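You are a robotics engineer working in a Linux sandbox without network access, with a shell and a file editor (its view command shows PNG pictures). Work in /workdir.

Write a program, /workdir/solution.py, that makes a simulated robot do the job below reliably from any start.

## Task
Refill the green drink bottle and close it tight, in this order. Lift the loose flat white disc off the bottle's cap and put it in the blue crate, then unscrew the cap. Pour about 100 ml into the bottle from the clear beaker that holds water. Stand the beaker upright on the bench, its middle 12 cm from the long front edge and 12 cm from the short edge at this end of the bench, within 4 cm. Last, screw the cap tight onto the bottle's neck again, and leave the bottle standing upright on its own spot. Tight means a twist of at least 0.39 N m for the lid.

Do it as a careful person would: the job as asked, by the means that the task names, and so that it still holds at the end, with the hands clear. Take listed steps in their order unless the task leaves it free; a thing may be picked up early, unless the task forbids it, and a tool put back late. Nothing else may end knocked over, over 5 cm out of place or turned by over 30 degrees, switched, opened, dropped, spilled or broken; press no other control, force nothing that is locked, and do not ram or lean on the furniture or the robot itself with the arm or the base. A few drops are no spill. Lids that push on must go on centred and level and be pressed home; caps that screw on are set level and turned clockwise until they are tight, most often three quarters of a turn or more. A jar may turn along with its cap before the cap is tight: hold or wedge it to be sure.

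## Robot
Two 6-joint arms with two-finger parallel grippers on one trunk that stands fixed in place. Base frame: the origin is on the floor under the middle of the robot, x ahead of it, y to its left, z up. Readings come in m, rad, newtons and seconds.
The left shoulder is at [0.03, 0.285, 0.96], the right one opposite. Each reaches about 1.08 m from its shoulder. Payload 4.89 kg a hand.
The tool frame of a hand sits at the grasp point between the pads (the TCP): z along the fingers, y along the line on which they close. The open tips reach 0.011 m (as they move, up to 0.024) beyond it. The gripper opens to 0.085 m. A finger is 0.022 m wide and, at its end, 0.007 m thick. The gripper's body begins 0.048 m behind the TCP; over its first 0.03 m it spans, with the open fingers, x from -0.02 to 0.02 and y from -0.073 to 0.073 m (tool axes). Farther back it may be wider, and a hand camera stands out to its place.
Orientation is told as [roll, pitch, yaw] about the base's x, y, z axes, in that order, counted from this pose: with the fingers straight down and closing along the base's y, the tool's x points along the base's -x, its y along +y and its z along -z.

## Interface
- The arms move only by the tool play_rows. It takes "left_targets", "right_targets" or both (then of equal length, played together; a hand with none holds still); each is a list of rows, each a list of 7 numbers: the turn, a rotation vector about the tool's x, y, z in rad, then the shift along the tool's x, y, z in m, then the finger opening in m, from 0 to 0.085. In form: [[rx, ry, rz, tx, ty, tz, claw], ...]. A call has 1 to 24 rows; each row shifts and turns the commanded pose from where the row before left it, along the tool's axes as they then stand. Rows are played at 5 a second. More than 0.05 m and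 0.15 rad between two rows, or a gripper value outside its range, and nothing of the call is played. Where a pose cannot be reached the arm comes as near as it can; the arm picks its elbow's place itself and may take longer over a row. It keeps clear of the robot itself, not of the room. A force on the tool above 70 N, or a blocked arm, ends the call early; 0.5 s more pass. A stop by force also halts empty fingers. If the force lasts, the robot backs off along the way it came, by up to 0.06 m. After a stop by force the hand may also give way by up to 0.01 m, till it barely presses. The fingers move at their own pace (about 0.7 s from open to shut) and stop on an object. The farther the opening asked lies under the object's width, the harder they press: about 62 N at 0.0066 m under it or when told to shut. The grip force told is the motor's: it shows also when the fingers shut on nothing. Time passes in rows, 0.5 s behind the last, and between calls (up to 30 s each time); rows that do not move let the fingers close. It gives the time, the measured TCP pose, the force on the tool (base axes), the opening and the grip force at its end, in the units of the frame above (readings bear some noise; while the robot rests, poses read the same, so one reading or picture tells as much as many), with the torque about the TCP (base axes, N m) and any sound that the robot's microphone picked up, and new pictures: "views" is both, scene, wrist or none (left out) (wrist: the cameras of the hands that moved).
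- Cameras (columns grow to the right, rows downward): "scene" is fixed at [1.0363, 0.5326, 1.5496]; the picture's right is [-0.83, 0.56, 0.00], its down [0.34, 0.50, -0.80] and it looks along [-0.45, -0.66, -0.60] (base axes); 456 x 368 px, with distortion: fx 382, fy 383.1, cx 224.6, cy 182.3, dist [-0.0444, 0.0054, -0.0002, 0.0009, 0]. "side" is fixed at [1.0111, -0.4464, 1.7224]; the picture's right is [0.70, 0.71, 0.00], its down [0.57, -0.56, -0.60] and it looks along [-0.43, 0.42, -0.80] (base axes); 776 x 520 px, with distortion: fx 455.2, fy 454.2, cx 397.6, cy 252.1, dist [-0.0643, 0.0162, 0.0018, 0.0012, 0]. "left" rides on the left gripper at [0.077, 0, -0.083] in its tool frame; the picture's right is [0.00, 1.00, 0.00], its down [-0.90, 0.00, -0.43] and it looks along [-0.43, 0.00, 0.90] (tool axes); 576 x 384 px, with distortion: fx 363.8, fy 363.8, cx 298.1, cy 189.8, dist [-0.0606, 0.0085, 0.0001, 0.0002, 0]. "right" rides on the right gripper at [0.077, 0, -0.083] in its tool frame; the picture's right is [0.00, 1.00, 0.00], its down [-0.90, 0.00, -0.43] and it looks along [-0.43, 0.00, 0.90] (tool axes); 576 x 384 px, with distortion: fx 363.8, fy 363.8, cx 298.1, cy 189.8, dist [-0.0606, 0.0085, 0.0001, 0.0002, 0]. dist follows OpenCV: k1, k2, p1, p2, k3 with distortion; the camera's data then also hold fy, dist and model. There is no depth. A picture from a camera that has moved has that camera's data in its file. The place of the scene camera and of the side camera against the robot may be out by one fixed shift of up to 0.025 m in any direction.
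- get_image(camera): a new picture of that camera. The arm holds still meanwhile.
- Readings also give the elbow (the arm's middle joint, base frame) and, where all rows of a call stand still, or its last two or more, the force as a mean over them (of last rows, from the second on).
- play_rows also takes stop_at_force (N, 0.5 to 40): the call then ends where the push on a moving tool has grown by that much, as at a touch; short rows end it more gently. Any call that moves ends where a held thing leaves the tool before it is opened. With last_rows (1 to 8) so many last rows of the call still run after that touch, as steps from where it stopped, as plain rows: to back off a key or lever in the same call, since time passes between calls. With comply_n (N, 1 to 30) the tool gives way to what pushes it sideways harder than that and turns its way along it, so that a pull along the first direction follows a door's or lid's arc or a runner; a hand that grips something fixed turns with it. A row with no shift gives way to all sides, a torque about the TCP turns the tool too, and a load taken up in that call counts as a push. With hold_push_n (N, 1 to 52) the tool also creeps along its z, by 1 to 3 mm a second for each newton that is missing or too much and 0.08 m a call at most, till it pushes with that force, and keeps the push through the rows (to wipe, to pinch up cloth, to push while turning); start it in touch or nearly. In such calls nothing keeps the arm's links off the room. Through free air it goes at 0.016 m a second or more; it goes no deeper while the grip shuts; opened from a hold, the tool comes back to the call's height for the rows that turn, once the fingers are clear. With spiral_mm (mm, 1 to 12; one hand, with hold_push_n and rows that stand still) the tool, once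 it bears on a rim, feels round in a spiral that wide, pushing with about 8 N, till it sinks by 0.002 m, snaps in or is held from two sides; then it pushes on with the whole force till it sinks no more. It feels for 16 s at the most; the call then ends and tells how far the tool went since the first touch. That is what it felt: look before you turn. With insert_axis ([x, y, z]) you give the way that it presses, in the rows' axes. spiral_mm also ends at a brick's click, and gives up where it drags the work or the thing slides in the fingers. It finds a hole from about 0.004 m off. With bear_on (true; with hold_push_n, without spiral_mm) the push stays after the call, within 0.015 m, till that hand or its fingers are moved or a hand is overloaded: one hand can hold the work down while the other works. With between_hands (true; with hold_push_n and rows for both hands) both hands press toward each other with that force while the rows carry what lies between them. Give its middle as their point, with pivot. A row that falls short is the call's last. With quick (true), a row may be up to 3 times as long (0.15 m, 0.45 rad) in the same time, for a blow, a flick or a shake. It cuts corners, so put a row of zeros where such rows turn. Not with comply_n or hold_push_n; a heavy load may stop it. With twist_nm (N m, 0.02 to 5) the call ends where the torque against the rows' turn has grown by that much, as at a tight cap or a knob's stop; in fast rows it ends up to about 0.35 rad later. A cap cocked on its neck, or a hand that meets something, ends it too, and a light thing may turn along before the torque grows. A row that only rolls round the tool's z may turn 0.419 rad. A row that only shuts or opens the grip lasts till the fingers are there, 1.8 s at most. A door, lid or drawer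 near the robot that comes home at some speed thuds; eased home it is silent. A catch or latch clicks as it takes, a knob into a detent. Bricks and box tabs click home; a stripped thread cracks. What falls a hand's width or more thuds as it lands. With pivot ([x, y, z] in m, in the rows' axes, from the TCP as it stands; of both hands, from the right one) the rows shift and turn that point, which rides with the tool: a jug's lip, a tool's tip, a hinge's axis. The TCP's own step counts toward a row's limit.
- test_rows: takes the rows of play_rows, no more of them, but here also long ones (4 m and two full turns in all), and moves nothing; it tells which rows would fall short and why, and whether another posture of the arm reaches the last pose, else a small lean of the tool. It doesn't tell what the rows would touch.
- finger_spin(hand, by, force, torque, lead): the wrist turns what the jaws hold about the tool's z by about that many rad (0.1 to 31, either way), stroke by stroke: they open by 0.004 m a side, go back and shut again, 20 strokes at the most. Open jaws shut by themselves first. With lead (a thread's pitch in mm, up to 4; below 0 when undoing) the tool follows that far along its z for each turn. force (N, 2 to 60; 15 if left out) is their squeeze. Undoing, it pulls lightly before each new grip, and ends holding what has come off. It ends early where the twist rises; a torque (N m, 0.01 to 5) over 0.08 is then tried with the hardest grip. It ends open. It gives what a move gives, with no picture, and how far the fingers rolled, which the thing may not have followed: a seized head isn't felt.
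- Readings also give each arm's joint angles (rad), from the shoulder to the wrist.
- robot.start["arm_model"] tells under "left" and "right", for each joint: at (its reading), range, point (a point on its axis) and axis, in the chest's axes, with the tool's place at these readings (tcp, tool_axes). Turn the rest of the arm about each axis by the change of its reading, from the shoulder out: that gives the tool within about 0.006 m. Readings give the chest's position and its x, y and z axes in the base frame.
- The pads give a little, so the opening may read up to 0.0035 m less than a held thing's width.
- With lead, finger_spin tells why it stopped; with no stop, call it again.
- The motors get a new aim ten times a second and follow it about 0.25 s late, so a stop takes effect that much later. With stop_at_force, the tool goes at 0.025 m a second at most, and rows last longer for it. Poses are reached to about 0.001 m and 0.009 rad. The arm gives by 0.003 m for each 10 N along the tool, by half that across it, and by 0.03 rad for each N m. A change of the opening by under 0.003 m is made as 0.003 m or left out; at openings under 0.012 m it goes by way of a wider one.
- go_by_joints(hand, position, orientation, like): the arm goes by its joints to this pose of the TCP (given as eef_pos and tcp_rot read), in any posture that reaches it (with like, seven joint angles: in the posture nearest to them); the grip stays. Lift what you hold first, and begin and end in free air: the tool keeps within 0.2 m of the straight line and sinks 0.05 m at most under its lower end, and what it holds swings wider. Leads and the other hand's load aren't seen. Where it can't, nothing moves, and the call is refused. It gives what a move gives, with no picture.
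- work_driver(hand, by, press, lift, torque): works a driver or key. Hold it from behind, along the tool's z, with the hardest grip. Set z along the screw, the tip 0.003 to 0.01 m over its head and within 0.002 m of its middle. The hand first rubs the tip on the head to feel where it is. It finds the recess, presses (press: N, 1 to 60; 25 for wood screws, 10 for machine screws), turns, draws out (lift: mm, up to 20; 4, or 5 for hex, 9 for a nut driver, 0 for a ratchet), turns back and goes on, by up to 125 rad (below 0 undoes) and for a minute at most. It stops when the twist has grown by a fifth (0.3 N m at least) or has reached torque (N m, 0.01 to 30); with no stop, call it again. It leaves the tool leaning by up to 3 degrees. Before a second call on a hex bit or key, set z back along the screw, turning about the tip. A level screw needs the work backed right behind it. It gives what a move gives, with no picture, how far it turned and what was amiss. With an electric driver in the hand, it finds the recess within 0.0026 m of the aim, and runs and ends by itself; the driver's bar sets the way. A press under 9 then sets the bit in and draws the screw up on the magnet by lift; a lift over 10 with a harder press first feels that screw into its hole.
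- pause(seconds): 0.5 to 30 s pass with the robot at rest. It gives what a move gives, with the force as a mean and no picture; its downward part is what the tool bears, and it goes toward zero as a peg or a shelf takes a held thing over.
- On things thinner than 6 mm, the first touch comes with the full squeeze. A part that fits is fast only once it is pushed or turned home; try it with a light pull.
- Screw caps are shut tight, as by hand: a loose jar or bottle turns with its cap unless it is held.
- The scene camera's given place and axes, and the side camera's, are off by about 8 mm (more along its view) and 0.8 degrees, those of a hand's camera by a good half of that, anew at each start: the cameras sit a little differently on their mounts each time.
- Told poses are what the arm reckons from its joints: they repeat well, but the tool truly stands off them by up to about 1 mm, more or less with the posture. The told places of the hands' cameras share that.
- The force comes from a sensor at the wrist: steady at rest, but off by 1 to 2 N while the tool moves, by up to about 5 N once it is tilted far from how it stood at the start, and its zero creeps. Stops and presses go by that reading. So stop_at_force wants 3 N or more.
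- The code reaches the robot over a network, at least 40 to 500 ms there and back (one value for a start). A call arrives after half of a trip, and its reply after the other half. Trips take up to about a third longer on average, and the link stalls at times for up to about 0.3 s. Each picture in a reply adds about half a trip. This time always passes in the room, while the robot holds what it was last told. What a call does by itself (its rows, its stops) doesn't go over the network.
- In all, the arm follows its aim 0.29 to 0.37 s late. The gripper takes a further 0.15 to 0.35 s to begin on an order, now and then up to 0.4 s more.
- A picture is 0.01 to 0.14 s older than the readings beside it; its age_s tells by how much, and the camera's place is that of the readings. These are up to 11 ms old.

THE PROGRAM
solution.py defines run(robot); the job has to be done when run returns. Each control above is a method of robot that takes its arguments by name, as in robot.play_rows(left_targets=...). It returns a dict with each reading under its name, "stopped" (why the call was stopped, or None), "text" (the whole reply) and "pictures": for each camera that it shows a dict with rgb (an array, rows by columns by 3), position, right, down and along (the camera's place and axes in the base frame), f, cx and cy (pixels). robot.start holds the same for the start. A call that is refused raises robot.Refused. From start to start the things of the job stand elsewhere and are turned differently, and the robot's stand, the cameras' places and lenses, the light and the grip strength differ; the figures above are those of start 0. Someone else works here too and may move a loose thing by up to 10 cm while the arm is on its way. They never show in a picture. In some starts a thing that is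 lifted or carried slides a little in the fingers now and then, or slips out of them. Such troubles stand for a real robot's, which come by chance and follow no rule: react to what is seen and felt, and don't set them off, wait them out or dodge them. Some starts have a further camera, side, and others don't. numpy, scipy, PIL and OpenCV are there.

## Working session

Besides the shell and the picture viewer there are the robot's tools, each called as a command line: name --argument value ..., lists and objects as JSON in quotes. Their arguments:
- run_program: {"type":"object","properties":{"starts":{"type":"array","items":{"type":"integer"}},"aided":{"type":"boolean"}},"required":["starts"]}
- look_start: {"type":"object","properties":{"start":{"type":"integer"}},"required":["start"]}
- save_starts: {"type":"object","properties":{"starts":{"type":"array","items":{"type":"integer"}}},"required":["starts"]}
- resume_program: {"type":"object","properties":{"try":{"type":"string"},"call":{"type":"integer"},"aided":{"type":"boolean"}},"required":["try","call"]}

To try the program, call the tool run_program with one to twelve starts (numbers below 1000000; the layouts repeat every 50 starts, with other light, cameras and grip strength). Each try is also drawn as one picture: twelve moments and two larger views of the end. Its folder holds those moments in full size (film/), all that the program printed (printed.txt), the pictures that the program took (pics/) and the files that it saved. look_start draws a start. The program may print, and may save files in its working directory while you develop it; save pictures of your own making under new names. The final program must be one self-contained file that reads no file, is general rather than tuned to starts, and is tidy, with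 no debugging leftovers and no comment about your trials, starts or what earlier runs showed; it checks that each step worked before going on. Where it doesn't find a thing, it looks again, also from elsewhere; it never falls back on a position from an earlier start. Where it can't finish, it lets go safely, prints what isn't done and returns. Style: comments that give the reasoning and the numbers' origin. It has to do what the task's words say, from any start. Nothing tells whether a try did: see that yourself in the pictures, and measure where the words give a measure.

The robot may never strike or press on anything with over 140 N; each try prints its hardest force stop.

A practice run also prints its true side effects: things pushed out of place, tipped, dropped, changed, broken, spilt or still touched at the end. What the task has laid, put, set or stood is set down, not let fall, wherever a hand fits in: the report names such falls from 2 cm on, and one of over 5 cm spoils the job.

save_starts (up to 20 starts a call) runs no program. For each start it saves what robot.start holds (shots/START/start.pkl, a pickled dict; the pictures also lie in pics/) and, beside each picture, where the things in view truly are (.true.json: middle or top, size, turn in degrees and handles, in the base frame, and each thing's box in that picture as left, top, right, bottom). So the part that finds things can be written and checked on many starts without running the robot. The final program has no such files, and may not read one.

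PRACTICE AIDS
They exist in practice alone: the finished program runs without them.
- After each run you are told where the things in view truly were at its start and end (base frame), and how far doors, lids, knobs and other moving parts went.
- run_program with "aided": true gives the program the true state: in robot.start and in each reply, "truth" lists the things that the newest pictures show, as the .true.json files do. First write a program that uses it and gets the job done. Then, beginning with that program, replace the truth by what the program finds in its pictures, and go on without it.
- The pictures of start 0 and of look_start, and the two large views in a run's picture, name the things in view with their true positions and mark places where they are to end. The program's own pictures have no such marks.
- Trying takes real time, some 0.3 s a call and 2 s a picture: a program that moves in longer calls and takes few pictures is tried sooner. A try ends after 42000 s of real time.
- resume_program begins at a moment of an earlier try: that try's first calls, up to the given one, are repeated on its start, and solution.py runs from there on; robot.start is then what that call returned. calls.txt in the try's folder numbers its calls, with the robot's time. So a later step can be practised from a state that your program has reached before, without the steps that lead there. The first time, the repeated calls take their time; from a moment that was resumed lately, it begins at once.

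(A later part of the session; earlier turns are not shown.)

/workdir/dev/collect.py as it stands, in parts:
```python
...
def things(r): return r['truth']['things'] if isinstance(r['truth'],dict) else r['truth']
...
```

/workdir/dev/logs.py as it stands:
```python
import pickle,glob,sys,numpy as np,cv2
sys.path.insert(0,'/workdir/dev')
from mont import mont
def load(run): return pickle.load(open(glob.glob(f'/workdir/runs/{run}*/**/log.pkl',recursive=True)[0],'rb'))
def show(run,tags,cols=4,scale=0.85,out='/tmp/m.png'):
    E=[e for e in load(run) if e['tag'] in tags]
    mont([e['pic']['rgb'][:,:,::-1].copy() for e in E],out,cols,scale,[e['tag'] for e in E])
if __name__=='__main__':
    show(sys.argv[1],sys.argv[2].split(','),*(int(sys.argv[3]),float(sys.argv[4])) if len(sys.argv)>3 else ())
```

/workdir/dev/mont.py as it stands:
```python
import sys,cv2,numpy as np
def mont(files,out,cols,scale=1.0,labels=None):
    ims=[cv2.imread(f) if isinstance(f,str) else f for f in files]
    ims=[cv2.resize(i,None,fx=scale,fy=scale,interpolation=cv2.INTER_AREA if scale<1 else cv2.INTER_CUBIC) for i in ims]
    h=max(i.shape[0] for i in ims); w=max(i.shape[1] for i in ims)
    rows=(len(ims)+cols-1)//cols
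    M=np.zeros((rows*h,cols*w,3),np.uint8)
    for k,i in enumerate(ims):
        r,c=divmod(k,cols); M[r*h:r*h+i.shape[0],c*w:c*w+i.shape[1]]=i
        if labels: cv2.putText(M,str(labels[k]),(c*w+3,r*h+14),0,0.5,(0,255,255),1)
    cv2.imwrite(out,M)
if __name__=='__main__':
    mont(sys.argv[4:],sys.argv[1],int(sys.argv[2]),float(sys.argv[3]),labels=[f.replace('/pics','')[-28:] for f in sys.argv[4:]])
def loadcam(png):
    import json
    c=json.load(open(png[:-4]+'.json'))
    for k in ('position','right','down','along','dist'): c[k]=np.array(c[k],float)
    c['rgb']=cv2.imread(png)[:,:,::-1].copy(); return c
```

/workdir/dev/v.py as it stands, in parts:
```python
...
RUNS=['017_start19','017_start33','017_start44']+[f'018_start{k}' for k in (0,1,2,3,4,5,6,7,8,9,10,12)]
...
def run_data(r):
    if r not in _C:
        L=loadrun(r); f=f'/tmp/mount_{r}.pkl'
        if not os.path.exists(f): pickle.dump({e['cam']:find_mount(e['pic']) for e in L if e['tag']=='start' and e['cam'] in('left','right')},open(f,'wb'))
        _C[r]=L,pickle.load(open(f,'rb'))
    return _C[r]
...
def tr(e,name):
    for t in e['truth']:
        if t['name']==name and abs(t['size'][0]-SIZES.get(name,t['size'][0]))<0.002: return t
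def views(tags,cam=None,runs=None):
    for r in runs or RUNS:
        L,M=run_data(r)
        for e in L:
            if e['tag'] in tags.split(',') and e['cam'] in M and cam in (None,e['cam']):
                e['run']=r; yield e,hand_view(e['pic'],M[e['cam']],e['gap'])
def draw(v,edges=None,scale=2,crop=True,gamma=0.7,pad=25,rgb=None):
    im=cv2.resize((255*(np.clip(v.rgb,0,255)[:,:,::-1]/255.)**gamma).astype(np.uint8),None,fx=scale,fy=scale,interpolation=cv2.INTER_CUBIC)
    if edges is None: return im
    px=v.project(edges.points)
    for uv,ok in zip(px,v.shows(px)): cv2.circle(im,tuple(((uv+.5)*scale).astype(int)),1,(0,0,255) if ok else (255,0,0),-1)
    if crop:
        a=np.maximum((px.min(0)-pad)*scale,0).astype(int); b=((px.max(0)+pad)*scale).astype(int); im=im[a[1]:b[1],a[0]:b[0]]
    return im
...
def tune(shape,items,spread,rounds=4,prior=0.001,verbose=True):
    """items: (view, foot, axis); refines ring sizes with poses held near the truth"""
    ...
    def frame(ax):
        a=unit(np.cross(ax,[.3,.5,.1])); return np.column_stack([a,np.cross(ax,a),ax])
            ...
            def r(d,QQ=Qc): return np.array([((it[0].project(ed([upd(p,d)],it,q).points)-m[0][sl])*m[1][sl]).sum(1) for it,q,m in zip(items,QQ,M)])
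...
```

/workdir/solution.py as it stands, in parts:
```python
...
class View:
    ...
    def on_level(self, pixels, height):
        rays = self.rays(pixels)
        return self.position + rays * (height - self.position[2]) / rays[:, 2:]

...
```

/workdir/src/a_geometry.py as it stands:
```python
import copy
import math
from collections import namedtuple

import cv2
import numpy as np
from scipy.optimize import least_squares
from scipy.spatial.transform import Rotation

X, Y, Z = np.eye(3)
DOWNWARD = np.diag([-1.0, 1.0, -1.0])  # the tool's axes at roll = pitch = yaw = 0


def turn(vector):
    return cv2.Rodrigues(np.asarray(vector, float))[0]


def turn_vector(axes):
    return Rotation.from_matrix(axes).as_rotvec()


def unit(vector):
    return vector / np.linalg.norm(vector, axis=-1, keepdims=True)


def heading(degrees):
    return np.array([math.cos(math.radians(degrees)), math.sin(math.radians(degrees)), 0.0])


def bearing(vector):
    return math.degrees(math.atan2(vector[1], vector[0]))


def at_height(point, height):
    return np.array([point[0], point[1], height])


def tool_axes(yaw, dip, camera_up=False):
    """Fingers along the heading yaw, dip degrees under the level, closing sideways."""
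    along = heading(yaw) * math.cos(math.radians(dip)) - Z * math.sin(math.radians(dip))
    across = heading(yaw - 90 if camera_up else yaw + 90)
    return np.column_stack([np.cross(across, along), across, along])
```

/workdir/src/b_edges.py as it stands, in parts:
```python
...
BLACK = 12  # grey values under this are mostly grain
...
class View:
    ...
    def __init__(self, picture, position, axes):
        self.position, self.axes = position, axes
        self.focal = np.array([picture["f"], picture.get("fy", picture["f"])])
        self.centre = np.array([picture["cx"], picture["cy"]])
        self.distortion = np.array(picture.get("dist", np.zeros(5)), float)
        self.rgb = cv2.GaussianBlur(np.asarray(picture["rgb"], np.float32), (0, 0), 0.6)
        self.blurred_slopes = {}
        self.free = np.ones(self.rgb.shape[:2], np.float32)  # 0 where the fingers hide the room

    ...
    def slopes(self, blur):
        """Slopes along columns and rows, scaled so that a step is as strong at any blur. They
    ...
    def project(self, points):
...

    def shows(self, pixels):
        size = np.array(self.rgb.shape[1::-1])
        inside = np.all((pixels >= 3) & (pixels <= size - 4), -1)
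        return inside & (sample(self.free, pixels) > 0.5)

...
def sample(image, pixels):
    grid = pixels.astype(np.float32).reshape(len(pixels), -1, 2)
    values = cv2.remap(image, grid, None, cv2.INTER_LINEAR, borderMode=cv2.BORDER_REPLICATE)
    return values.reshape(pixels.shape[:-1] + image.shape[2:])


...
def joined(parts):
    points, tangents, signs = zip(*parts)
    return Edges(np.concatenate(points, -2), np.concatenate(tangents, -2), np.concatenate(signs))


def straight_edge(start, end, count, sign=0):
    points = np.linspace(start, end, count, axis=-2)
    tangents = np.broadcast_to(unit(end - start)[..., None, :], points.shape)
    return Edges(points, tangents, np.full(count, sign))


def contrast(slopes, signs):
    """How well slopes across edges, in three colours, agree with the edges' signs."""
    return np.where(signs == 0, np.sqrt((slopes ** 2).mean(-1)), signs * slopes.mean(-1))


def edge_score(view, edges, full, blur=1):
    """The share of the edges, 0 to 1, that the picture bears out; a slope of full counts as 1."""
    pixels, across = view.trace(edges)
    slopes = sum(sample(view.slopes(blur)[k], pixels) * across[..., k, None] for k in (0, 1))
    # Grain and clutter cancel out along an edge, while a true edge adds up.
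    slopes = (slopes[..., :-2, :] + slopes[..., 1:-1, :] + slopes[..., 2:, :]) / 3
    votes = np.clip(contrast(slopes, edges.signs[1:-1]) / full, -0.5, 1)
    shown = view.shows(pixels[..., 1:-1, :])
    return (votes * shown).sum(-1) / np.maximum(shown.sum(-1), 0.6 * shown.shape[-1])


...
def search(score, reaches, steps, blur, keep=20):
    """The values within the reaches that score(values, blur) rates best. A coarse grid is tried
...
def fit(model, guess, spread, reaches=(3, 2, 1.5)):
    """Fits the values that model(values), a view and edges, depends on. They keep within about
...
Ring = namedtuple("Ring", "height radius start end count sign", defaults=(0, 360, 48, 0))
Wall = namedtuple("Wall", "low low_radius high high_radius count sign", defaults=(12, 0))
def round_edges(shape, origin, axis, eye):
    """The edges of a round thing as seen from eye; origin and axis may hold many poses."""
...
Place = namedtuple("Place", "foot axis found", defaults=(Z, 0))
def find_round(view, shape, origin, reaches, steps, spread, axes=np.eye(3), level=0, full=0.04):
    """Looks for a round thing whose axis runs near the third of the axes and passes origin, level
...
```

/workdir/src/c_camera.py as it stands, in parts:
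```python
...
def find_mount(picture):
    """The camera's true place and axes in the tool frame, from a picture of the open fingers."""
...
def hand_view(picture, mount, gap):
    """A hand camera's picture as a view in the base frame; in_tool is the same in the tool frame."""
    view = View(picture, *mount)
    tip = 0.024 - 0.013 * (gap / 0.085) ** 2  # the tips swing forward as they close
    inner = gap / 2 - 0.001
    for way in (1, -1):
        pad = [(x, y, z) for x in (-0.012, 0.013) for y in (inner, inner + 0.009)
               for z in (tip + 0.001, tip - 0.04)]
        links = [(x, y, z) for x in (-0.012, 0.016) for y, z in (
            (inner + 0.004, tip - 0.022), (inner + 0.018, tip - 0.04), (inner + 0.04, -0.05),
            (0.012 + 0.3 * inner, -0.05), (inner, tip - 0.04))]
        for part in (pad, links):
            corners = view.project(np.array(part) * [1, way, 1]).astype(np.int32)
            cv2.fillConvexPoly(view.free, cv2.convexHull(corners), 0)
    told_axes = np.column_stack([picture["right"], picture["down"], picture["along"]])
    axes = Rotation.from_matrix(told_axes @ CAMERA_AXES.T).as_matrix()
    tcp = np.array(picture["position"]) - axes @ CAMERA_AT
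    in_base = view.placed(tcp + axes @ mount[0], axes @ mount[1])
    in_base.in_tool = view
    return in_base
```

View /tmp/m.png

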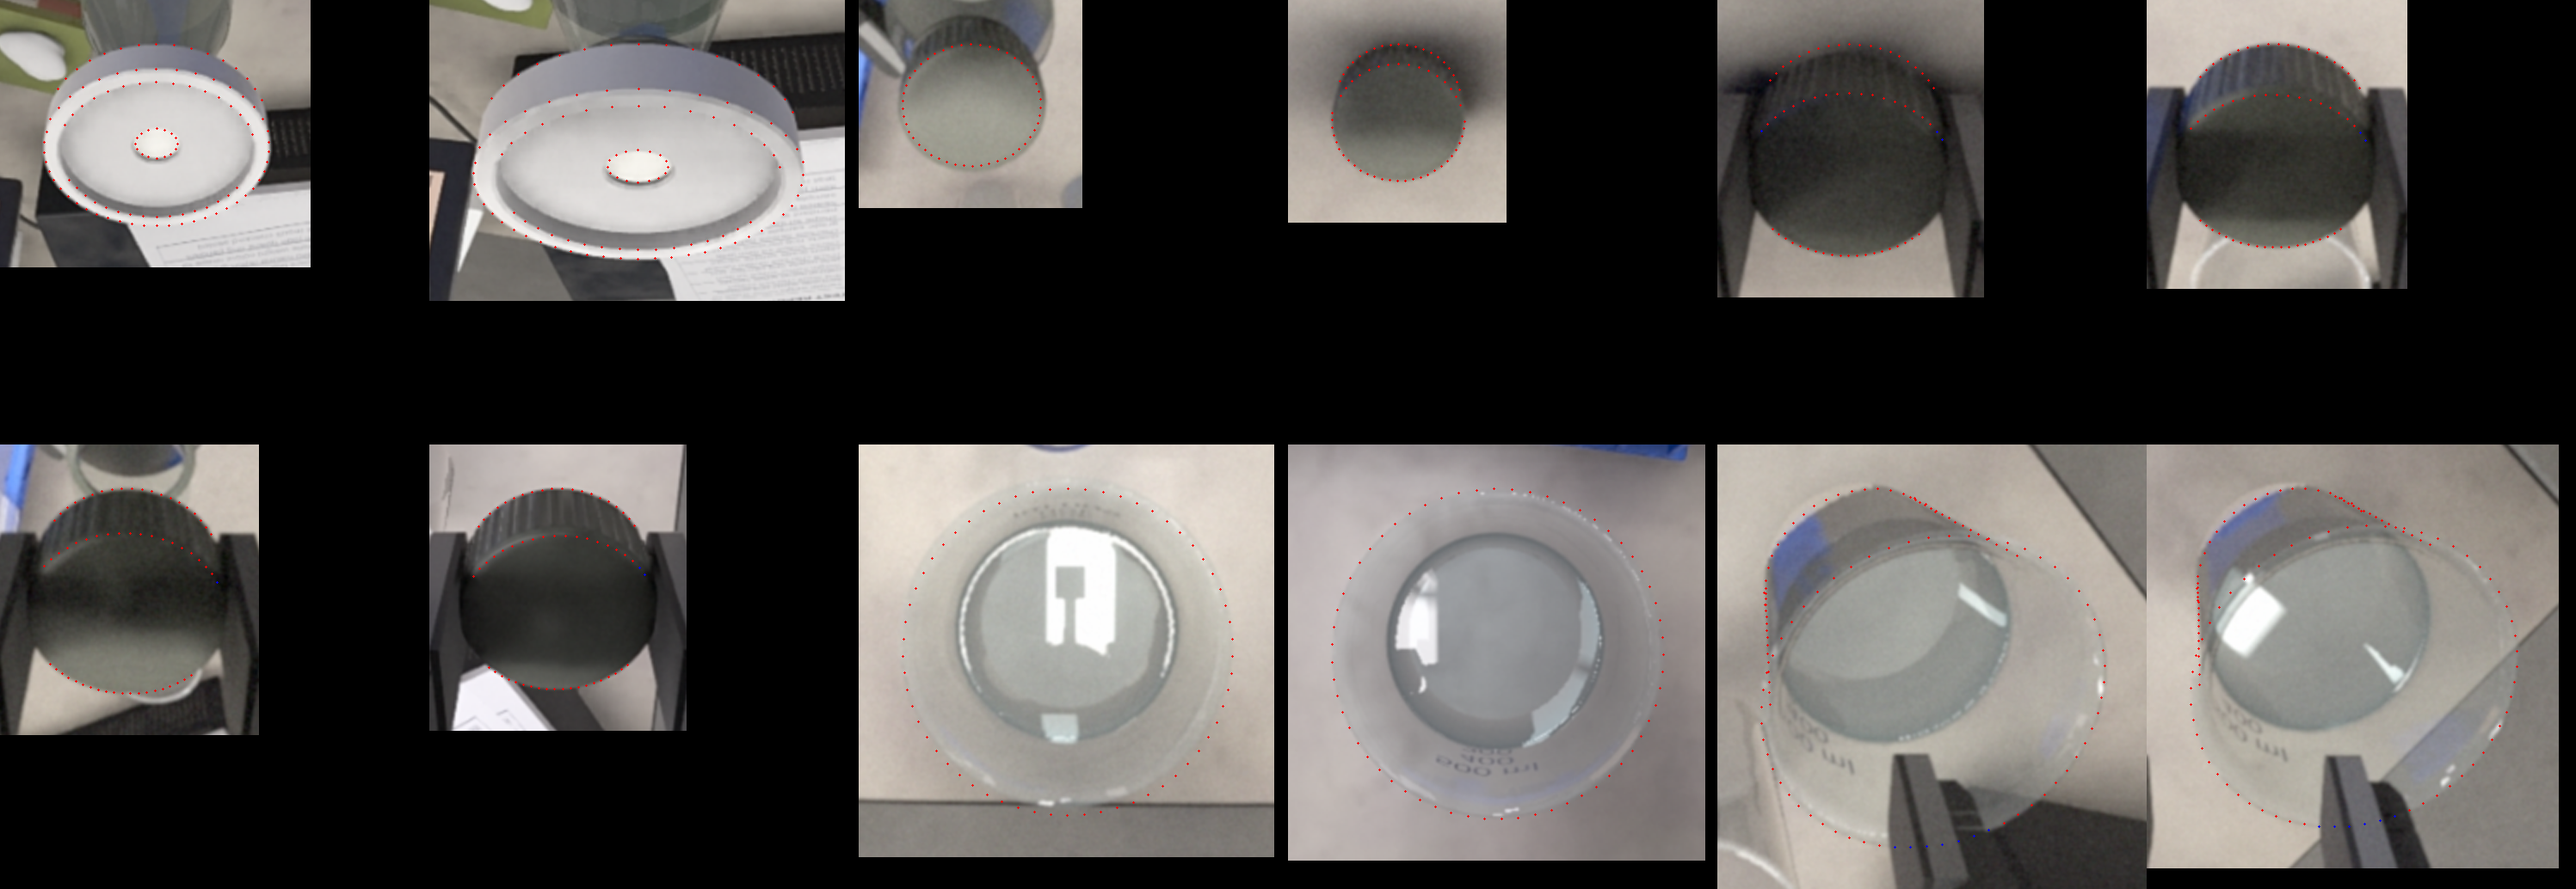

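```bash
cd /workdir && cat > src/d_things.py <<'E'


# ---------------------------------------------------------------------------------------------
# The things. Heights are above a thing's own foot; the sizes were measured in close pictures.
# ---------------------------------------------------------------------------------------------

BENCH = 0.78  # height of the bench top
BOTTLE_HEIGHT = 0.225
CAP_HEIGHT = 0.016
CAP_SEAT = 0.212  # the tight cap's lower edge on the bottle
BEAKER_HEIGHT = 0.122
CRATE_HALF = np.array([0.1125, 0.15])
CRATE_HEIGHT = 0.10

DISC = [Ring(0.011, 0.038, 0, 360, 44, -1), Ring(0.0107, 0.033, 110, 250, 16, 1),
        Ring(0.0109, 0.0333, -70, 70, 12, 1), Ring(0.004, 0.0073, 0, 360, 12, -1)]
LABEL = [Ring(0.1637, 0.030, -60, 60, 10, -1), Ring(0.1288, 0.0323, -65, 65, 14, 1),
         Ring(0.0905, 0.0323, -65, 65, 14, -1), Ring(0.047, 0.0325, -60, 60, 12, 1),
         Wall(0.05, 0.032, 0.15, 0.032, 12), Wall(0.168, 0.0285, 0.196, 0.0187, 6)]
BOTTLE = LABEL + [Ring(0.2284, 0.0188, 0, 360, 30), Wall(0.213, 0.019, 0.226, 0.019, 4)]
COVERED_BOTTLE = LABEL + [ring._replace(height=ring.height + CAP_SEAT + CAP_HEIGHT)
                          for ring in DISC]
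CAP = [Ring(0.0150, 0.0187, 80, 280, 28, 1), Ring(0.0155, 0.0184, -70, 70, 16),
       Ring(0.0, 0.0192, -60, 60, 16, 1)]
CAP_TOP = [Ring(0.0155, 0.0184, 0, 360, 48)]
BEAKER = [Ring(0.1205, 0.046, 0, 360, 60), Ring(0.004, 0.0403, -70, 70, 16, 1),
          Wall(0.008, 0.0406, 0.11, 0.043, 16, 1)]
E
cat > /tmp/t.py <<'E'
exec(open('/workdir/dev/v.py').read())
def shots(cam):
    import json
    for s in range(50):
        st=pickle.load(open(f'/workdir/shots/{s}/start.pkl','rb')); p=st['pictures'][cam]; T=[]
        for f in glob.glob(f'/workdir/shots/{s}/**/*.true.json',recursive=True):
            j=json.load(open(f)); T+=j['things'] if isinstance(j,dict) else j
        yield dict(truth=T,run=s),hand_view(p,find_mount(p),0.085)
def test(it,name,shape,mid,reach,step,dz=0,**kw):
    t=time.time(); out=[]; bad=[]
    for e,v in it:
        if not tr(e,name): continue
        T=at_height(tr(e,name)['centre'],BENCH); P=find_round(v,shape,np.array(mid),[*reach,0,0,0],[step,step,0,0,0],[1,1,1e-4,1e-4,1e-4],**kw); err=(P.foot-T)[:2]*1000
        out.append(f'{np.hypot(*err):.0f}/{P.found:.2f}')
        if np.hypot(*err)>8: bad.append(draw(v,round_edges(shape,P.foot,Z,v.position),1,False))
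    print(name,' '.join(out),round(time.time()-t)); return bad
B=test(views('survey','right'),'drink bottle',COVERED_BOTTLE,[0.85,-0.05,BENCH],[0.2,0.25],0.005)
B+=test(views('flipped'),'drink bottle',BOTTLE,[0.85,-0.05,BENCH],[0.2,0.25],0.005)
B+=test(views('beaker survey'),'beaker',BEAKER,[0.72,0.15,BENCH],[0.28,0.25],0.005)
B+=test(views('survey','left'),'beaker',BEAKER,[0.72,0.15,BENCH],[0.28,0.25],0.005)
B+=test(views('cap far'),'lid',CAP,[0.68,0.15,BENCH],[0.25,0.25],0.003)
if B: mont(B[:12],'/tmp/m.png',4,0.7)
E
python3 /tmp/t.py
```

```text
drink bottle 2/0.94 1/0.87 2/0.95 3/0.86 2/0.92 3/0.91 3/0.91 2/0.84 3/0.93 4/0.85 3/0.89 2/0.74 3/0.90 3/0.96 4/0.86 11
drink bottle 1/0.98 3/0.91 0/0.95 2/0.95 1/0.94 2/0.91 1/0.98 2/0.94 2/0.94 1/0.90 1/0.96 3/0.94 2/0.95 1/0.97 4/0.94 8
beaker 1/0.79 1/0.82 4/0.64 1/0.92 0/0.80 1/0.86 242/0.42 1/0.82 339/0.34 0/0.90 1/0.81 1/0.66 2/0.72 1/0.71 277/0.47 2/0.90 5/0.58 1/0.75 9
beaker 0/0.89 1/0.80 1/0.76 2/0.82 292/0.36 1/0.86 1/0.74 1/0.85 2/0.76 1/0.83 3/0.83 1/0.76 1/0.74 1/0.82 328/0.42 8
lid 0/0.98 0/1.00 1/1.00 1/0.97 1/1.00 1/1.00 1/1.00 1/0.98 2/0.98 2/0.98 1/0.93 1/0.97 1/0.98 1/0.95 8
```

View /tmp/m.png

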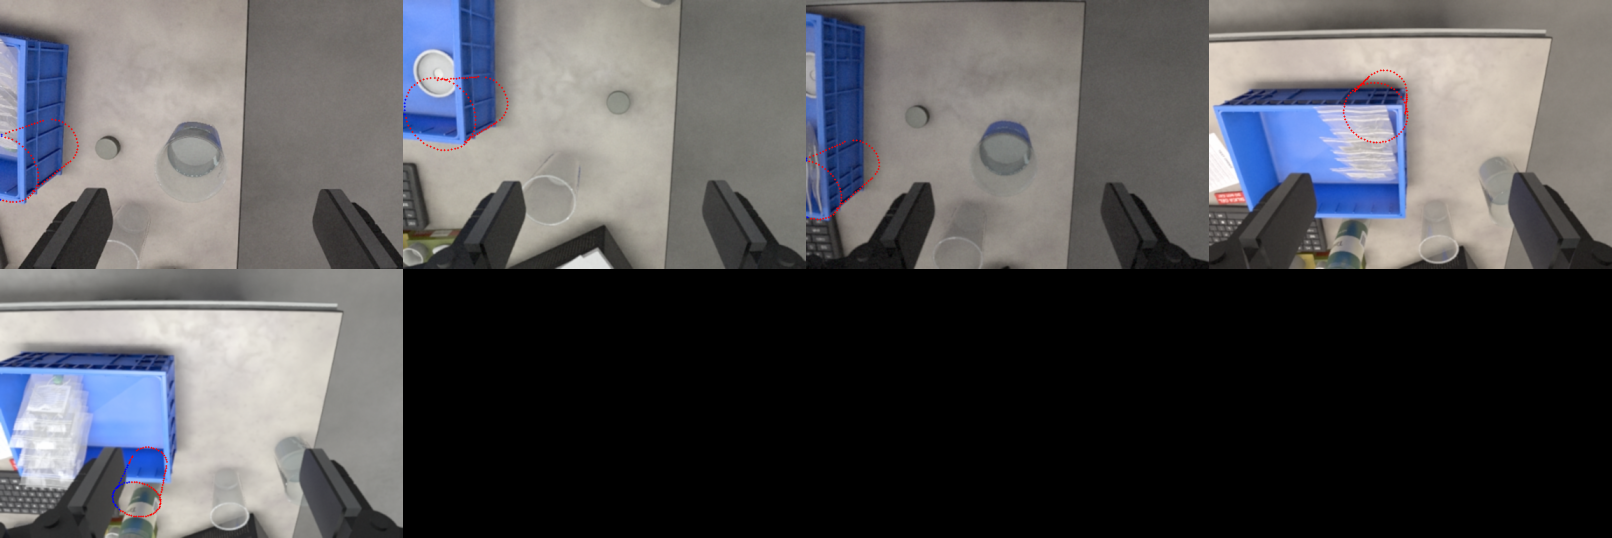

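```bash
cd /workdir && python3 - <<'E'
s=open('src/b_edges.py').read()
i=s.index('    slopes = sum(sample(view.slopes(blur)'); j=s.index('    shown = view.shows(pixels[..., 1:-1')
s=s[:i]+'''    by_column, by_row = (sample(image, pixels) for image in view.slopes(blur))
    cos, sin = across[..., :1].astype(np.float32), across[..., 1:].astype(np.float32)
    crossing, running = by_column * cos + by_row * sin, by_row * cos - by_column * sin
    # A true edge adds up over neighbouring points and has no slope along itself; clutter has.
    crossing = (crossing[..., :-2, :] + crossing[..., 1:-1, :] + crossing[..., 2:, :]) / 3
    votes = contrast(crossing, edges.signs[1:-1]) - contrast(running[..., 1:-1, :], 0)
    votes = np.clip(votes / full, -0.5, 1)
'''+s[j:]
open('src/b_edges.py','w').write(s)
E
cat >> src/d_things.py <<'E'
WATER_RADIUS = 0.0395


def find_standing(view, shape, near, reach, least):
    """A round thing that stands upright within reach of near, at the same height; or None."""
    level = np.mean([part.height for part in shape if isinstance(part, Ring)])
    middle = near + level * Z
    step = 4 * np.linalg.norm(middle - view.position) / view.focal[0]  # four pixels
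    place = find_round(view, shape, middle, [reach, reach, 0, 0, 0], [step, step, 0, 0, 0],
                       [1, 1, 1e-4, 1e-4, 1e-4], level=level)
    return place.foot if place.found >= least else None


def find_corner(view):
    """The bench's corner: its front edge runs along -y from there, its short edge along +x."""
    def edges(corner):
        corner = np.concatenate([corner, np.zeros_like(corner[..., :1])], -1) + middle
        return joined([straight_edge(corner, corner - 0.2 * Y, 40, -1),
                       straight_edge(corner + 0.3 * X, corner, 40, -1)])

    middle = view.on_level(view.centre, BENCH)
    guess = search(lambda corner, blur: edge_score(view, edges(corner), 0.25, blur),
                   [0.45, 0.45], [0.008, 0.008], blur=2)
    corner, found = fit(lambda corner: (view, edges(corner)), guess, [1, 1])
    return middle + [*corner, 0] if found > 0.55 else None


class Crate:
    """The crate's place. Its axes are so turned that the half without bags lies towards +y."""

    def __init__(self, x, y, yaw):
        self.middle, self.axes = np.array([x, y, BENCH]), turn(yaw * Z)

    def points(self, shares_x, shares_y, heights):
        local = [(x * CRATE_HALF[0], y * CRATE_HALF[1], z)
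                 for x in shares_x for y in shares_y for z in heights]
        return self.middle + np.array(local) @ self.axes.T

    def distance(self, point):
        """How far a point lies outside the walls, on the level; below zero inside."""
        beyond = np.abs((point - self.middle) @ self.axes)[:2] - CRATE_HALF
        return np.linalg.norm(np.maximum(beyond, 0)) + min(beyond.max(), 0)


def find_crate(view):
    """Fits the box's outline to that of the largest blue patch; None if they don't agree."""
    red, green, blue = np.moveaxis(view.rgb + BLACK, -1, 0)
    is_blue = ((blue > 1.45 * red) & (blue > 1.3 * green)).astype(np.uint8)
    patches = cv2.findContours(is_blue, cv2.RETR_EXTERNAL, cv2.CHAIN_APPROX_SIMPLE)[0]
    if not patches:
        return None
    hull = cv2.convexHull(max(patches, key=cv2.contourArea))
    seen = cv2.fillConvexPoly(np.zeros_like(is_blue), hull, 1)

    def mismatch(values):
        corners = view.project(Crate(*values).points((-1, 1), (-1, 1), (0, CRATE_HEIGHT)))
        drawn = cv2.fillConvexPoly(np.zeros_like(seen),
                                   cv2.convexHull((corners * 16).astype(np.int32)), 1, shift=4)
        return ((drawn != seen) * view.free).sum() / (seen * view.free).sum().clip(1)

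    x, y, _ = view.on_level(hull[:, 0].mean(0), BENCH + CRATE_HEIGHT / 2)
    best = min((minimize(mismatch, [x, y, yaw], method="Nelder-Mead", options=dict(
        initial_simplex=[x, y, yaw] + np.vstack([np.zeros(3), np.diag([0.03, 0.03, 0.2])]),
        xatol=1e-3, fatol=1e-3)) for yaw in np.radians([0, 45, 90, 135])), key=lambda r: r.fun)
    both_ways = [Crate(*best.x), Crate(*best.x + [0, 0, math.pi])]
    halves = [view.project(crate.points(np.linspace(-0.6, 0.6, 5), (0.2, 0.4, 0.6), [0.08]))
              for crate in both_ways]
    if best.fun > 0.12 or min(view.shows(half).mean() for half in halves) < 0.5:
        return None
    return both_ways[np.argmax([sample(is_blue, half)[view.shows(half)].mean() for half in halves])]


def find_water(view, foot):
    """The height of the water in the beaker that stands at foot, by the dark ring at its edge."""
    place = find_round(view, [Ring(0, WATER_RADIUS, 0, 360, 60, 1)], foot + 0.065 * Z,
                       [0.004, 0.004, 0.04, 0, 0], [0.001, 0.001, 0.002, 0, 0],
                       [1, 1, 1, 1e-4, 1e-4], full=0.15)
    return place
E
sed -i 's/^from scipy.optimize import least_squares/from scipy.optimize import least_squares, minimize/' src/a_geometry.py
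python3 - <<'E'
s=open('/workdir/src/b_edges.py').read()
s=s.replace('''    def shows(self, pixels):''','''    def on_level(self, pixel, height):
        """Roughly where a pixel's line of sight meets a level."""
        ray = self.axes @ np.append((pixel - self.centre) / self.focal, 1)
        return self.position + ray * (height - self.position[2]) / ray[2]

    def shows(self, pixels):''')
open('/workdir/src/b_edges.py','w').write(s)
E
cat >> dev/v.py <<'E'
def shots(cam,n=50):
    import json
    for s in range(n):
        st=pickle.load(open(f'/workdir/shots/{s}/start.pkl','rb')); p=st['pictures'][cam]; T=[]
        for f in glob.glob(f'/workdir/shots/{s}/**/*.true.json',recursive=True):
            j=json.load(open(f)); T+=j['things'] if isinstance(j,dict) else j
        yield dict(truth=T,run=s),hand_view(p,find_mount(p),0.085)
E
cat > /tmp/t.py <<'E'
exec(open('/workdir/dev/v.py').read())
import itertools
def test(it,name,shape,mid,reach):
    t=time.time(); out=[]
    for e,v in it:
        if not tr(e,name): continue
        T=at_height(tr(e,name)['centre'],BENCH); P=find_standing(v,shape,np.array(mid),reach,0.55)
        out.append('-' if P is None else f'{np.linalg.norm(P-T)*1000:.0f}')
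    print(name,' '.join(out),round(time.time()-t))
test(views('survey','right'),'drink bottle',COVERED_BOTTLE,[0.85,-0.05,BENCH],0.25)
test(views('beaker survey'),'beaker',BEAKER,[0.72,0.15,BENCH],0.28)
test(views('survey','left'),'beaker',BEAKER,[0.72,0.15,BENCH],0.28)
SL=list(shots('left')); SR=list(shots('right'))
test(SL,'beaker',BEAKER,[0.72,0.15,BENCH],0.28)
out=[]
for e,v in itertools.chain(views('survey','left'),SL):
    T=next((at_height(t['centre'],BENCH)+[-.42,.385,0] for t in (e['truth'] if 'tag' not in e else run_data(e['run'])[0][0]['truth']) if t['name']=='drink bottle'),None); c=find_corner(v)
    out.append('-' if c is None else '%.0f,%.0f'%tuple((c-T)[:2]*1000))
print('corner',' '.join(out)); out=[]; t=time.time()
for e,v in itertools.chain(views('survey','right'),views('over crate'),SR):
    T=tr(e,'sample crate'); c=find_crate(v)
    out.append('-' if c is None else '%.0f/%.0f'%(np.linalg.norm((c.middle-T['centre'])[:2])*1000,(bearing(c.axes[:,0])-T['yaw'])%360-180))
print('crate',' '.join(out),time.time()-t)
for e,v in views('beaker top'):
    T=at_height(tr(e,'beaker')['centre'],BENCH); P=find_water(v,T); print(e['run'],(P.foot-T)*1000,round(P.found,2),end=' | ')
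E
python3 /tmp/t.py
```

```text
drink bottle 4 1 4 3 3 3 3 2 3 4 3 2 3 4 4 12
beaker 1 1 4 2 0 1 1 1 - 0 1 1 - 1 1 2 5 2 15
beaker 0 1 1 2 0 1 1 1 2 1 3 1 1 1 2 9
beaker 2 0 1 1 2 1 2 3 1 1 2 2 2 1 3 1 2 2 3 0 2 1 1 4 2 1 1 1 3 1 1 2 3 2 2 2 2 1 1 2 2 2 2 1 1 3 1 2 1 2 18
corner 17,-4 17,-4 17,-4 19,-4 18,-4 150,-3 18,-4 19,-5 16,-3 19,-3 19,-4 17,-3 17,-4 18,-4 18,-5 19,-4 17,-4 18,-3 17,-4 18,-5 16,-3 19,-4 19,-4 16,-2 16,-4 18,-4 19,-3 17,-6 17,-2 16,-6 17,-3 16,-2 17,-5 19,-3 16,-4 14,-3 17,-2 18,-3 20,-2 19,-3 18,-5 18,-4 16,-4 16,-7 18,-5 18,-4 19,-3 19,-5 16,-5 18,-5 18,-3 18,-5 17,-3 16,-3 18,-5 18,-4 18,-5 15,-4 17,-2 17,-4 14,-5 17,-3 15,-5 17,-3 19,-1
crate 1/-0 3/-0 1/-0 2/-0 1/-0 - 1/-0 1/0 1/0 1/-0 3/-0 2/-1 3/0 2/-1 3/-0 - - - 2/-0 1/-0 - - 1/0 - - - - - - - 2/-0 3/-0 1/0 2/0 2/1 2/-0 3/-0 1/0 2/-1 1/-0 1/-1 3/-1 2/0 2/-0 2/0 1/0 1/-0 4/0 1/0 1/-1 3/-0 - 2/0 0/-0 1/0 3/-0 3/-1 3/-1 1/-0 2/-1 3/-0 1/-1 1/0 1/-0 4/-0 2/0 1/-0 1/0 1/0 1/-0 2/-0 2/-1 1/0 1/-0 1/-0 0/-0 1/0 5/-1 3/-0 2/-0 10.26378870010376
017_start19 [-0.62  1.35 51.81] 0.62 | 017_start33 [-0.37 -0.57 66.93] 0.95 | 017_start44 [-0.06  1.12 49.76] 0.6 | 018_start0 [-0.33 -0.15 55.85] 0.95 | 018_start1 [ 0.05 -0.69 62.42] 0.95 | 018_start2 [-0.16 -0.47 63.16] 0.87 | 018_start3 [-0.28 -0.23 57.33] 0.87 | 018_start4 [ 0.76 -0.25 73.83] 0.95 | 018_start5 [-1.11  1.69 46.04] 0.63 | 018_start6 [-0.01 -0.44 54.69] 0.9 | 018_start7 [ 0.1  -1.27 55.21] 0.88 | 018_start8 [ 0.18 -0.04 64.85] 0.93 | 018_start8 [ 0.54  0.71 65.06] 0.92 | 018_start9 [-0.65 -1.46 67.52] 0.85 | 018_start10 [-0.17 -0.57 54.23] 0.85 | 018_start12 [ 0.06 -1.4  60.33] 0.88 | 
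```

```bash
cd /workdir && cat > /tmp/t.py <<'E'
exec(open('/workdir/dev/v.py').read())
L=[]
for r in ('018_start2','018_start0'):
    e,v=next(views('survey','left',[r])); c=at_height(tr(run_data(r)[0][0],'drink bottle')['centre'],BENCH)+[-.42,.385,0]
    L.append(draw(v,joined([straight_edge(c,c-.2*Y,10),straight_edge(c,c+.2*X,10)]),2,pad=30))
for r in RUNS:
    out=[]
    for tag in ('beaker top','beaker near','beaker gripped','beaker lifted'):
        e,v=next(views(tag,runs=[r]),(0,0))
        if not e: continue
        T=np.array(tr(e,'beaker')['centre'])-.061*Z
        if tag=='beaker top': P=find_water(v,T); out.append((P.foot[2]-BENCH,P.found)); ed=round_edges([Ring(0,WATER_RADIUS)],P.foot,Z,v.position)
        else:
            B=find_round(v,BEAKER,T+.11*Z,[.002,.002,0,0,0],[.001,.001,0,0,0],[.003,.003,.001,.003,.003],level=.11); S=[Ring(0,WATER_RADIUS,100,260,40,1)]
            P=find_round(v,S,B.foot+.065*B.axis,[0,0,.035,0,0],[0,0,.001,0,0],[1e-4,1e-4,1,1e-4,1e-4],full=.1); out.append((P.foot[2]-B.foot[2],P.found)); ed=round_edges(S,P.foot,Z,v.position)
        if r in('017_start19','018_start5') and tag!='beaker lifted': L.append(draw(v,ed,2))
    print(r,' '.join('%.1f/%.2f'%(a*1000,b) for a,b in out))
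mont(L,'/tmp/m.png',4,1)
E
python3 /tmp/t.py
```

```text
017_start19 51.8/0.62 73.0/0.91 70.4/0.79 70.5/0.86
017_start33 66.9/0.95 67.8/0.89 66.2/0.78 67.8/0.85
017_start44 49.8/0.60 70.1/0.76 68.3/0.77
018_start0 55.9/0.95 57.8/0.88 57.3/0.76 79.0/0.30
018_start1 62.4/0.95 63.1/0.86 63.1/0.83 63.1/0.79
018_start2 63.2/0.87 63.8/0.85 63.9/0.87 92.5/0.33
018_start3 57.3/0.87 59.0/0.82 58.5/0.87 58.7/0.90
018_start4 73.8/0.95 74.4/0.68 72.6/1.00 72.5/0.93
018_start5 46.0/0.63 66.7/0.82 66.9/0.83 66.5/0.69
018_start6 54.7/0.90 56.4/0.82 56.5/0.87 86.2/0.08
018_start7 55.2/0.88 57.4/0.95 54.8/0.65 55.0/0.74
018_start8 64.9/0.93 65.7/0.82 66.2/0.83 79.8/0.35
018_start9 67.5/0.85 67.6/0.82 67.5/0.78 67.3/0.89
018_start10 54.2/0.85 56.6/0.88 56.2/0.81 55.7/0.77
018_start12 60.3/0.88 60.7/0.88 60.9/0.83 69.0/0.07
```

View /tmp/m.png

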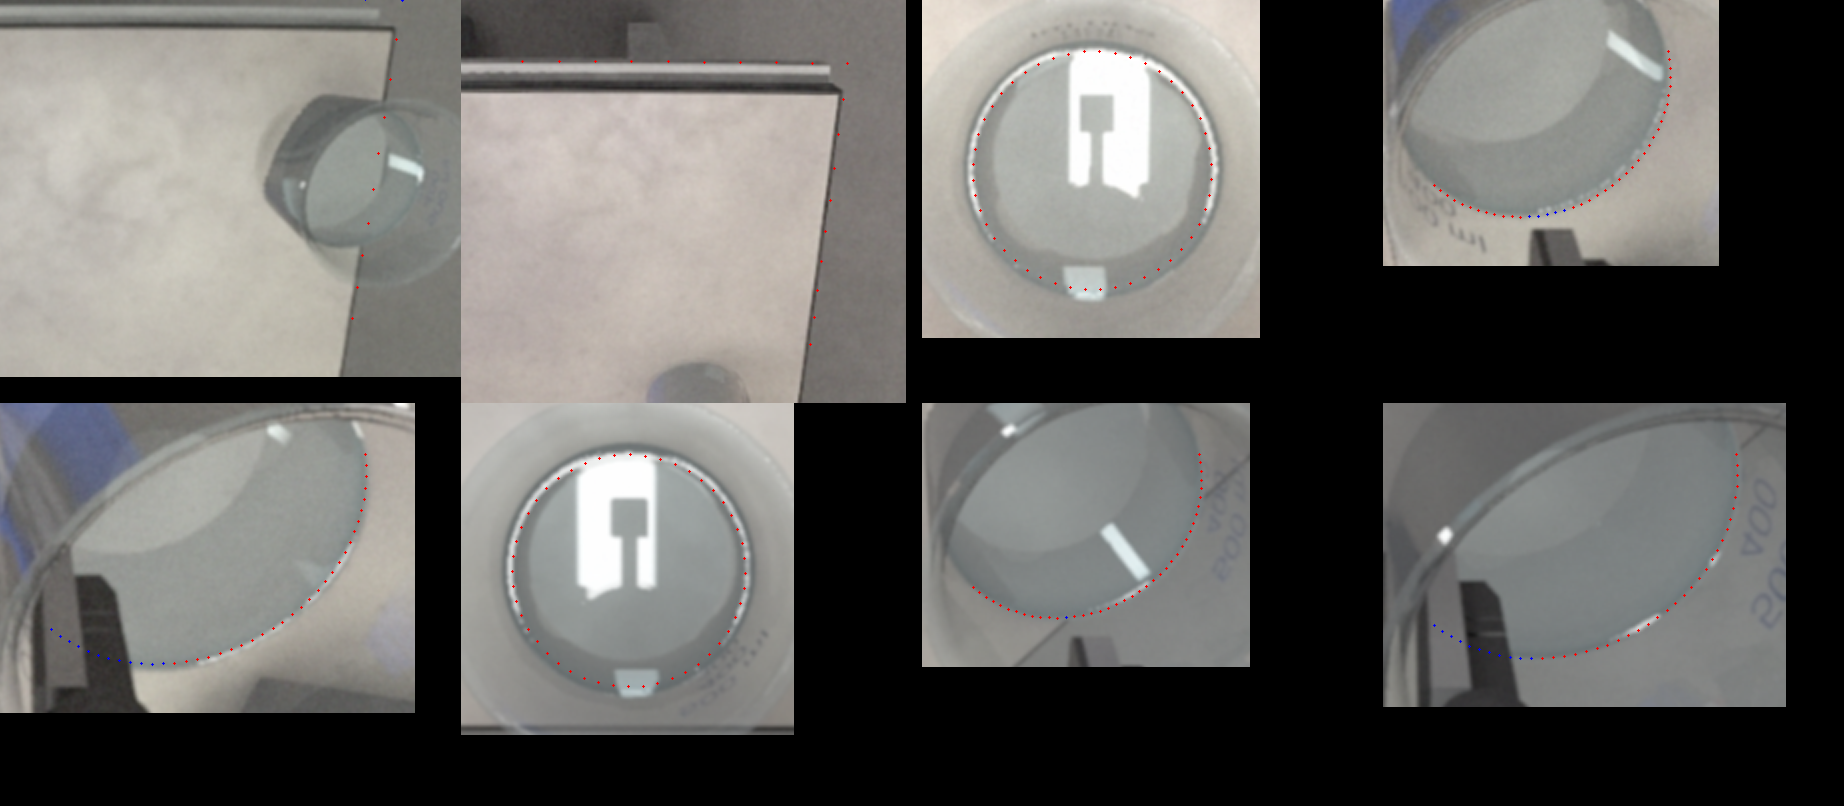

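```bash
cd /workdir && python3 - <<'E'
s=open('src/b_edges.py').read()
s=s.replace('''    def shows(self, pixels):''','''    def hide(self, corners):
        """Leaves out of all searches what lies behind the convex body with these corners."""
        cv2.fillConvexPoly(self.free, cv2.convexHull(self.project(corners).astype(np.int32)), 0)
        return self

    def shows(self, pixels):''').replace("# 0 where the fingers hide the room","# 0 where something is in the way")
open('src/b_edges.py','w').write(s)
s=open('src/c_camera.py').read()
i=s.index('        for part in (pad, links)'); j=s.index('    told_axes')
s=s[:i]+'''        for part in (pad, links):
            view.hide(np.array(part) * [1, way, 1])
'''+s[j:]
open('src/c_camera.py','w').write(s)
s=open('src/d_things.py').read()
i=s.index('def find_water')
s=s[:i]+'''def find_water(view, beaker):
    """The water's depth in the upright beaker, by the far edge of its surface; or None."""
    edge = [Ring(0, WATER_RADIUS, 100, 260, 40, 1)]
    place = find_round(view, edge, beaker.foot + 0.06 * beaker.axis, [0, 0, 0.04, 0, 0],
                       [0, 0, 0.001, 0, 0], [1e-4, 1e-4, 1, 1e-4, 1e-4], full=0.1)
    return (place.foot - beaker.foot) @ beaker.axis if place.found > 0.55 else None


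def find_held(view, shape, expected, level):
    """Where a thing gripped at this level sits in the tool frame. It can slide and swivel
    between the pads, but hardly move along the line on which they close."""
    across = unit(np.cross(Y, expected.axis))
    axes = np.column_stack([across, np.cross(expected.axis, across), expected.axis])
    return find_round(view.in_tool, shape, expected.foot + level * expected.axis,
                      [0.014, 0, 0.012, 0.27, 0], [0.002, 0.002, 0.002, 0.03, 0.02],
                      [0.01, 0.0015, 0.01, 0.15, 0.02], axes, level)
'''
i=s.index('def find_corner'); j=s.index('class Crate')
s=s[:i]+'''def find_corner(view):
    """The bench's corner: its front edge runs along -y from there, its short edge along +x."""
    middle = view.on_level(view.centre, BENCH)

    def edges(shift, lengths=(0.2, 0.3)):
        corner = middle + shift @ [X, Y]
        return joined([straight_edge(corner, corner - lengths[0] * Y, 40, -1),
                       straight_edge(corner + lengths[1] * X, corner, 40, -1)])

    def score(shifts, blur):
        # Both edges have to end at the corner.
        beyond = edges(shifts, (-0.1, -0.1))
        return (edge_score(view, edges(shifts), 0.25, blur)
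                - 0.5 * edge_score(view, beyond._replace(signs=-beyond.signs), 0.25, blur))

    guess = search(score, [0.45, 0.45], [0.008, 0.008], blur=2)
    shift, found = fit(lambda shift: (view, edges(shift)), guess, [1, 1])
    return middle + shift @ [X, Y] if found > 0.55 else None


'''+s[j:]
s=s.replace("WATER_RADIUS = 0.0395",'''GLASS = [Ring(0.116, 0.039, 0, 360, 48, -1), Ring(0.116, 0.036, 0, 360, 48, 1)]
# Seen from the hand that holds them. The grip squeezes the label's rings slightly out of round.
HELD_LABEL = [Ring(0.1605, 0.0286, -50, 50, 16, -1), Ring(0.1677, 0.026, 100, 260, 30, 1),
              Ring(0.0467, 0.0319, 150, 210, 14, -1), Ring(0.2075, 0.0179, -70, 30, 16, 1)]
HELD_OPEN_BOTTLE = HELD_LABEL + [Ring(0.2098, 0.0175, 80, 280, 24), Ring(0.2098, 0.0153, -80, 30, 14),
                                 Ring(0.211, 0.0137, 100, 260, 20),
                                 Ring(0.2086, 0.0137, 120, 240, 16, -1)]
HELD_SHUT_BOTTLE = HELD_LABEL + [Ring(0.2117, 0.019, -70, 70, 20),
                                 Wall(0.213, 0.019, 0.224, 0.019, 10)]
HELD_CAP = [Ring(0.0151, 0.0186, 130, 230, 20), Ring(0.0159, 0.0184, -45, 60, 18),
            Ring(-0.0006, 0.0189, -60, 60, 20)]
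HELD_BEAKER = [Ring(0.1206, 0.0457, 0, 360, 96), Ring(0.1219, 0.0438, -40, 20, 16),
               Ring(0.0036, 0.0403, -70, 70, 20), Wall(0.008, 0.0406, 0.08, 0.0421, 20)]
WATER_RADIUS = 0.0395''')
s=s.replace('''    def distance(self, point):''','''    def corners(self):
        return self.points((-1, 1), (-1, 1), (0, CRATE_HEIGHT))

    def distance(self, point):''').replace("Crate(*values).points((-1, 1), (-1, 1), (0, CRATE_HEIGHT))","Crate(*values).corners()")
open('src/d_things.py','w').write(s)
E
cat > /tmp/t.py <<'E'
exec(open('/workdir/dev/v.py').read())
import itertools
e,v=next(views('survey','left')); print([(t['name'],t['size']) for t in e['truth'] if 'glass' in t['name'] or 'cup' in t['name'] or 'tumbl' in t['name']])
gn=[t['name'] for t in e['truth'] if 'glass' in t['name'] or 'cup' in t['name']or 'tumbl' in t['name']][0]
tune(GLASS+[Wall(0.01,0.028,0.11,0.037,12)],[(v,at_height(tr(e,gn)['centre'],BENCH),Z,0.1) for e,v in views('beaker survey,survey','left') if tr(e,gn)],[.001]*3+[.002]*2)
out=[]
for e,v in views('survey','left'):
    T=at_height(tr(run_data(e['run'])[0][0],'drink bottle')['centre'],BENCH)+[-.42,.385,0]; c=find_corner(v); out.append('-' if c is None else '%.0f,%.0f'%tuple((c-T)[:2]*1000))
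print(' '.join(out))
def held(tags0,tags,name,shapes,dz,level,cam):
    E=[]; t=time.time()
    for r in RUNS:
        x=next(views(tags0,cam,[r]),None)
        if not x: continue
        e,v=x; exp=Place(e['R'].T@(np.array(tr(e,name)['centre'])-dz*Z-e['p']),e['R'].T@Z)
        for e,v in views(tags,cam,[r]):
            T=tr(e,name)
            if not T: continue
            P=find_held(v,shapes(e['tag']),exp,level); R=v.axes@v.in_tool.axes.T; p=v.position-R@v.in_tool.position
            ax=R@P.axis; err=R.T@(p+R@P.foot+dz*ax-T['centre'])*1000; tilt=math.degrees(math.acos(ax[2])); E.append([*err,tilt-T['tilt'],P.found])
            if np.abs(err).max()>3 or abs(tilt-T['tilt'])>2 or P.found<0.5: print('   ',r,e['tag'],err,round(tilt,1),T['tilt'],round(P.found,2))
    E=np.array(E); print(name,len(E),'median',np.median(E,0),'sd',1.48*np.median(abs(E-np.median(E,0)),0),'min found',E[:,4].min(),(time.time()-t)/len(E))
held('bottle gripped','bottle lifted,bottle work,bottle open,bottle back,bottle for cap,bottle over home','drink bottle',lambda t:HELD_SHUT_BOTTLE if t in('bottle lifted','bottle work','bottle over home') else HELD_OPEN_BOTTLE,.1125,.145,'right')
held('beaker gripped','beaker lifted,beaker carried,beaker tilted,beaker over,beaker over goal','beaker',lambda t:HELD_BEAKER,.061,.11,'left')
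held('cap regripped','cap up,cap over mouth,cap close','lid',lambda t:HELD_CAP,.008,.008,'left')
E
python3 /tmp/t.py
```

```text
[]Traceback (most recent call last):
  File "/tmp/t.py", line 4, in <module>
    gn=[t['name'] for t in e['truth'] if 'glass' in t['name'] or 'cup' in t['name']or 'tumbl' in t['name']][0]
       ~~~~~~~~~~~~~~~~~~~~~~~~~~~~~~~~~~~~~~~~~~~~~~~~~~~~~~~~~~~~~~~~~~~~~~~~~~~~~~~~~~~~~~~~~~~~~~~~~~~~^^^
IndexError: list index out of range
```

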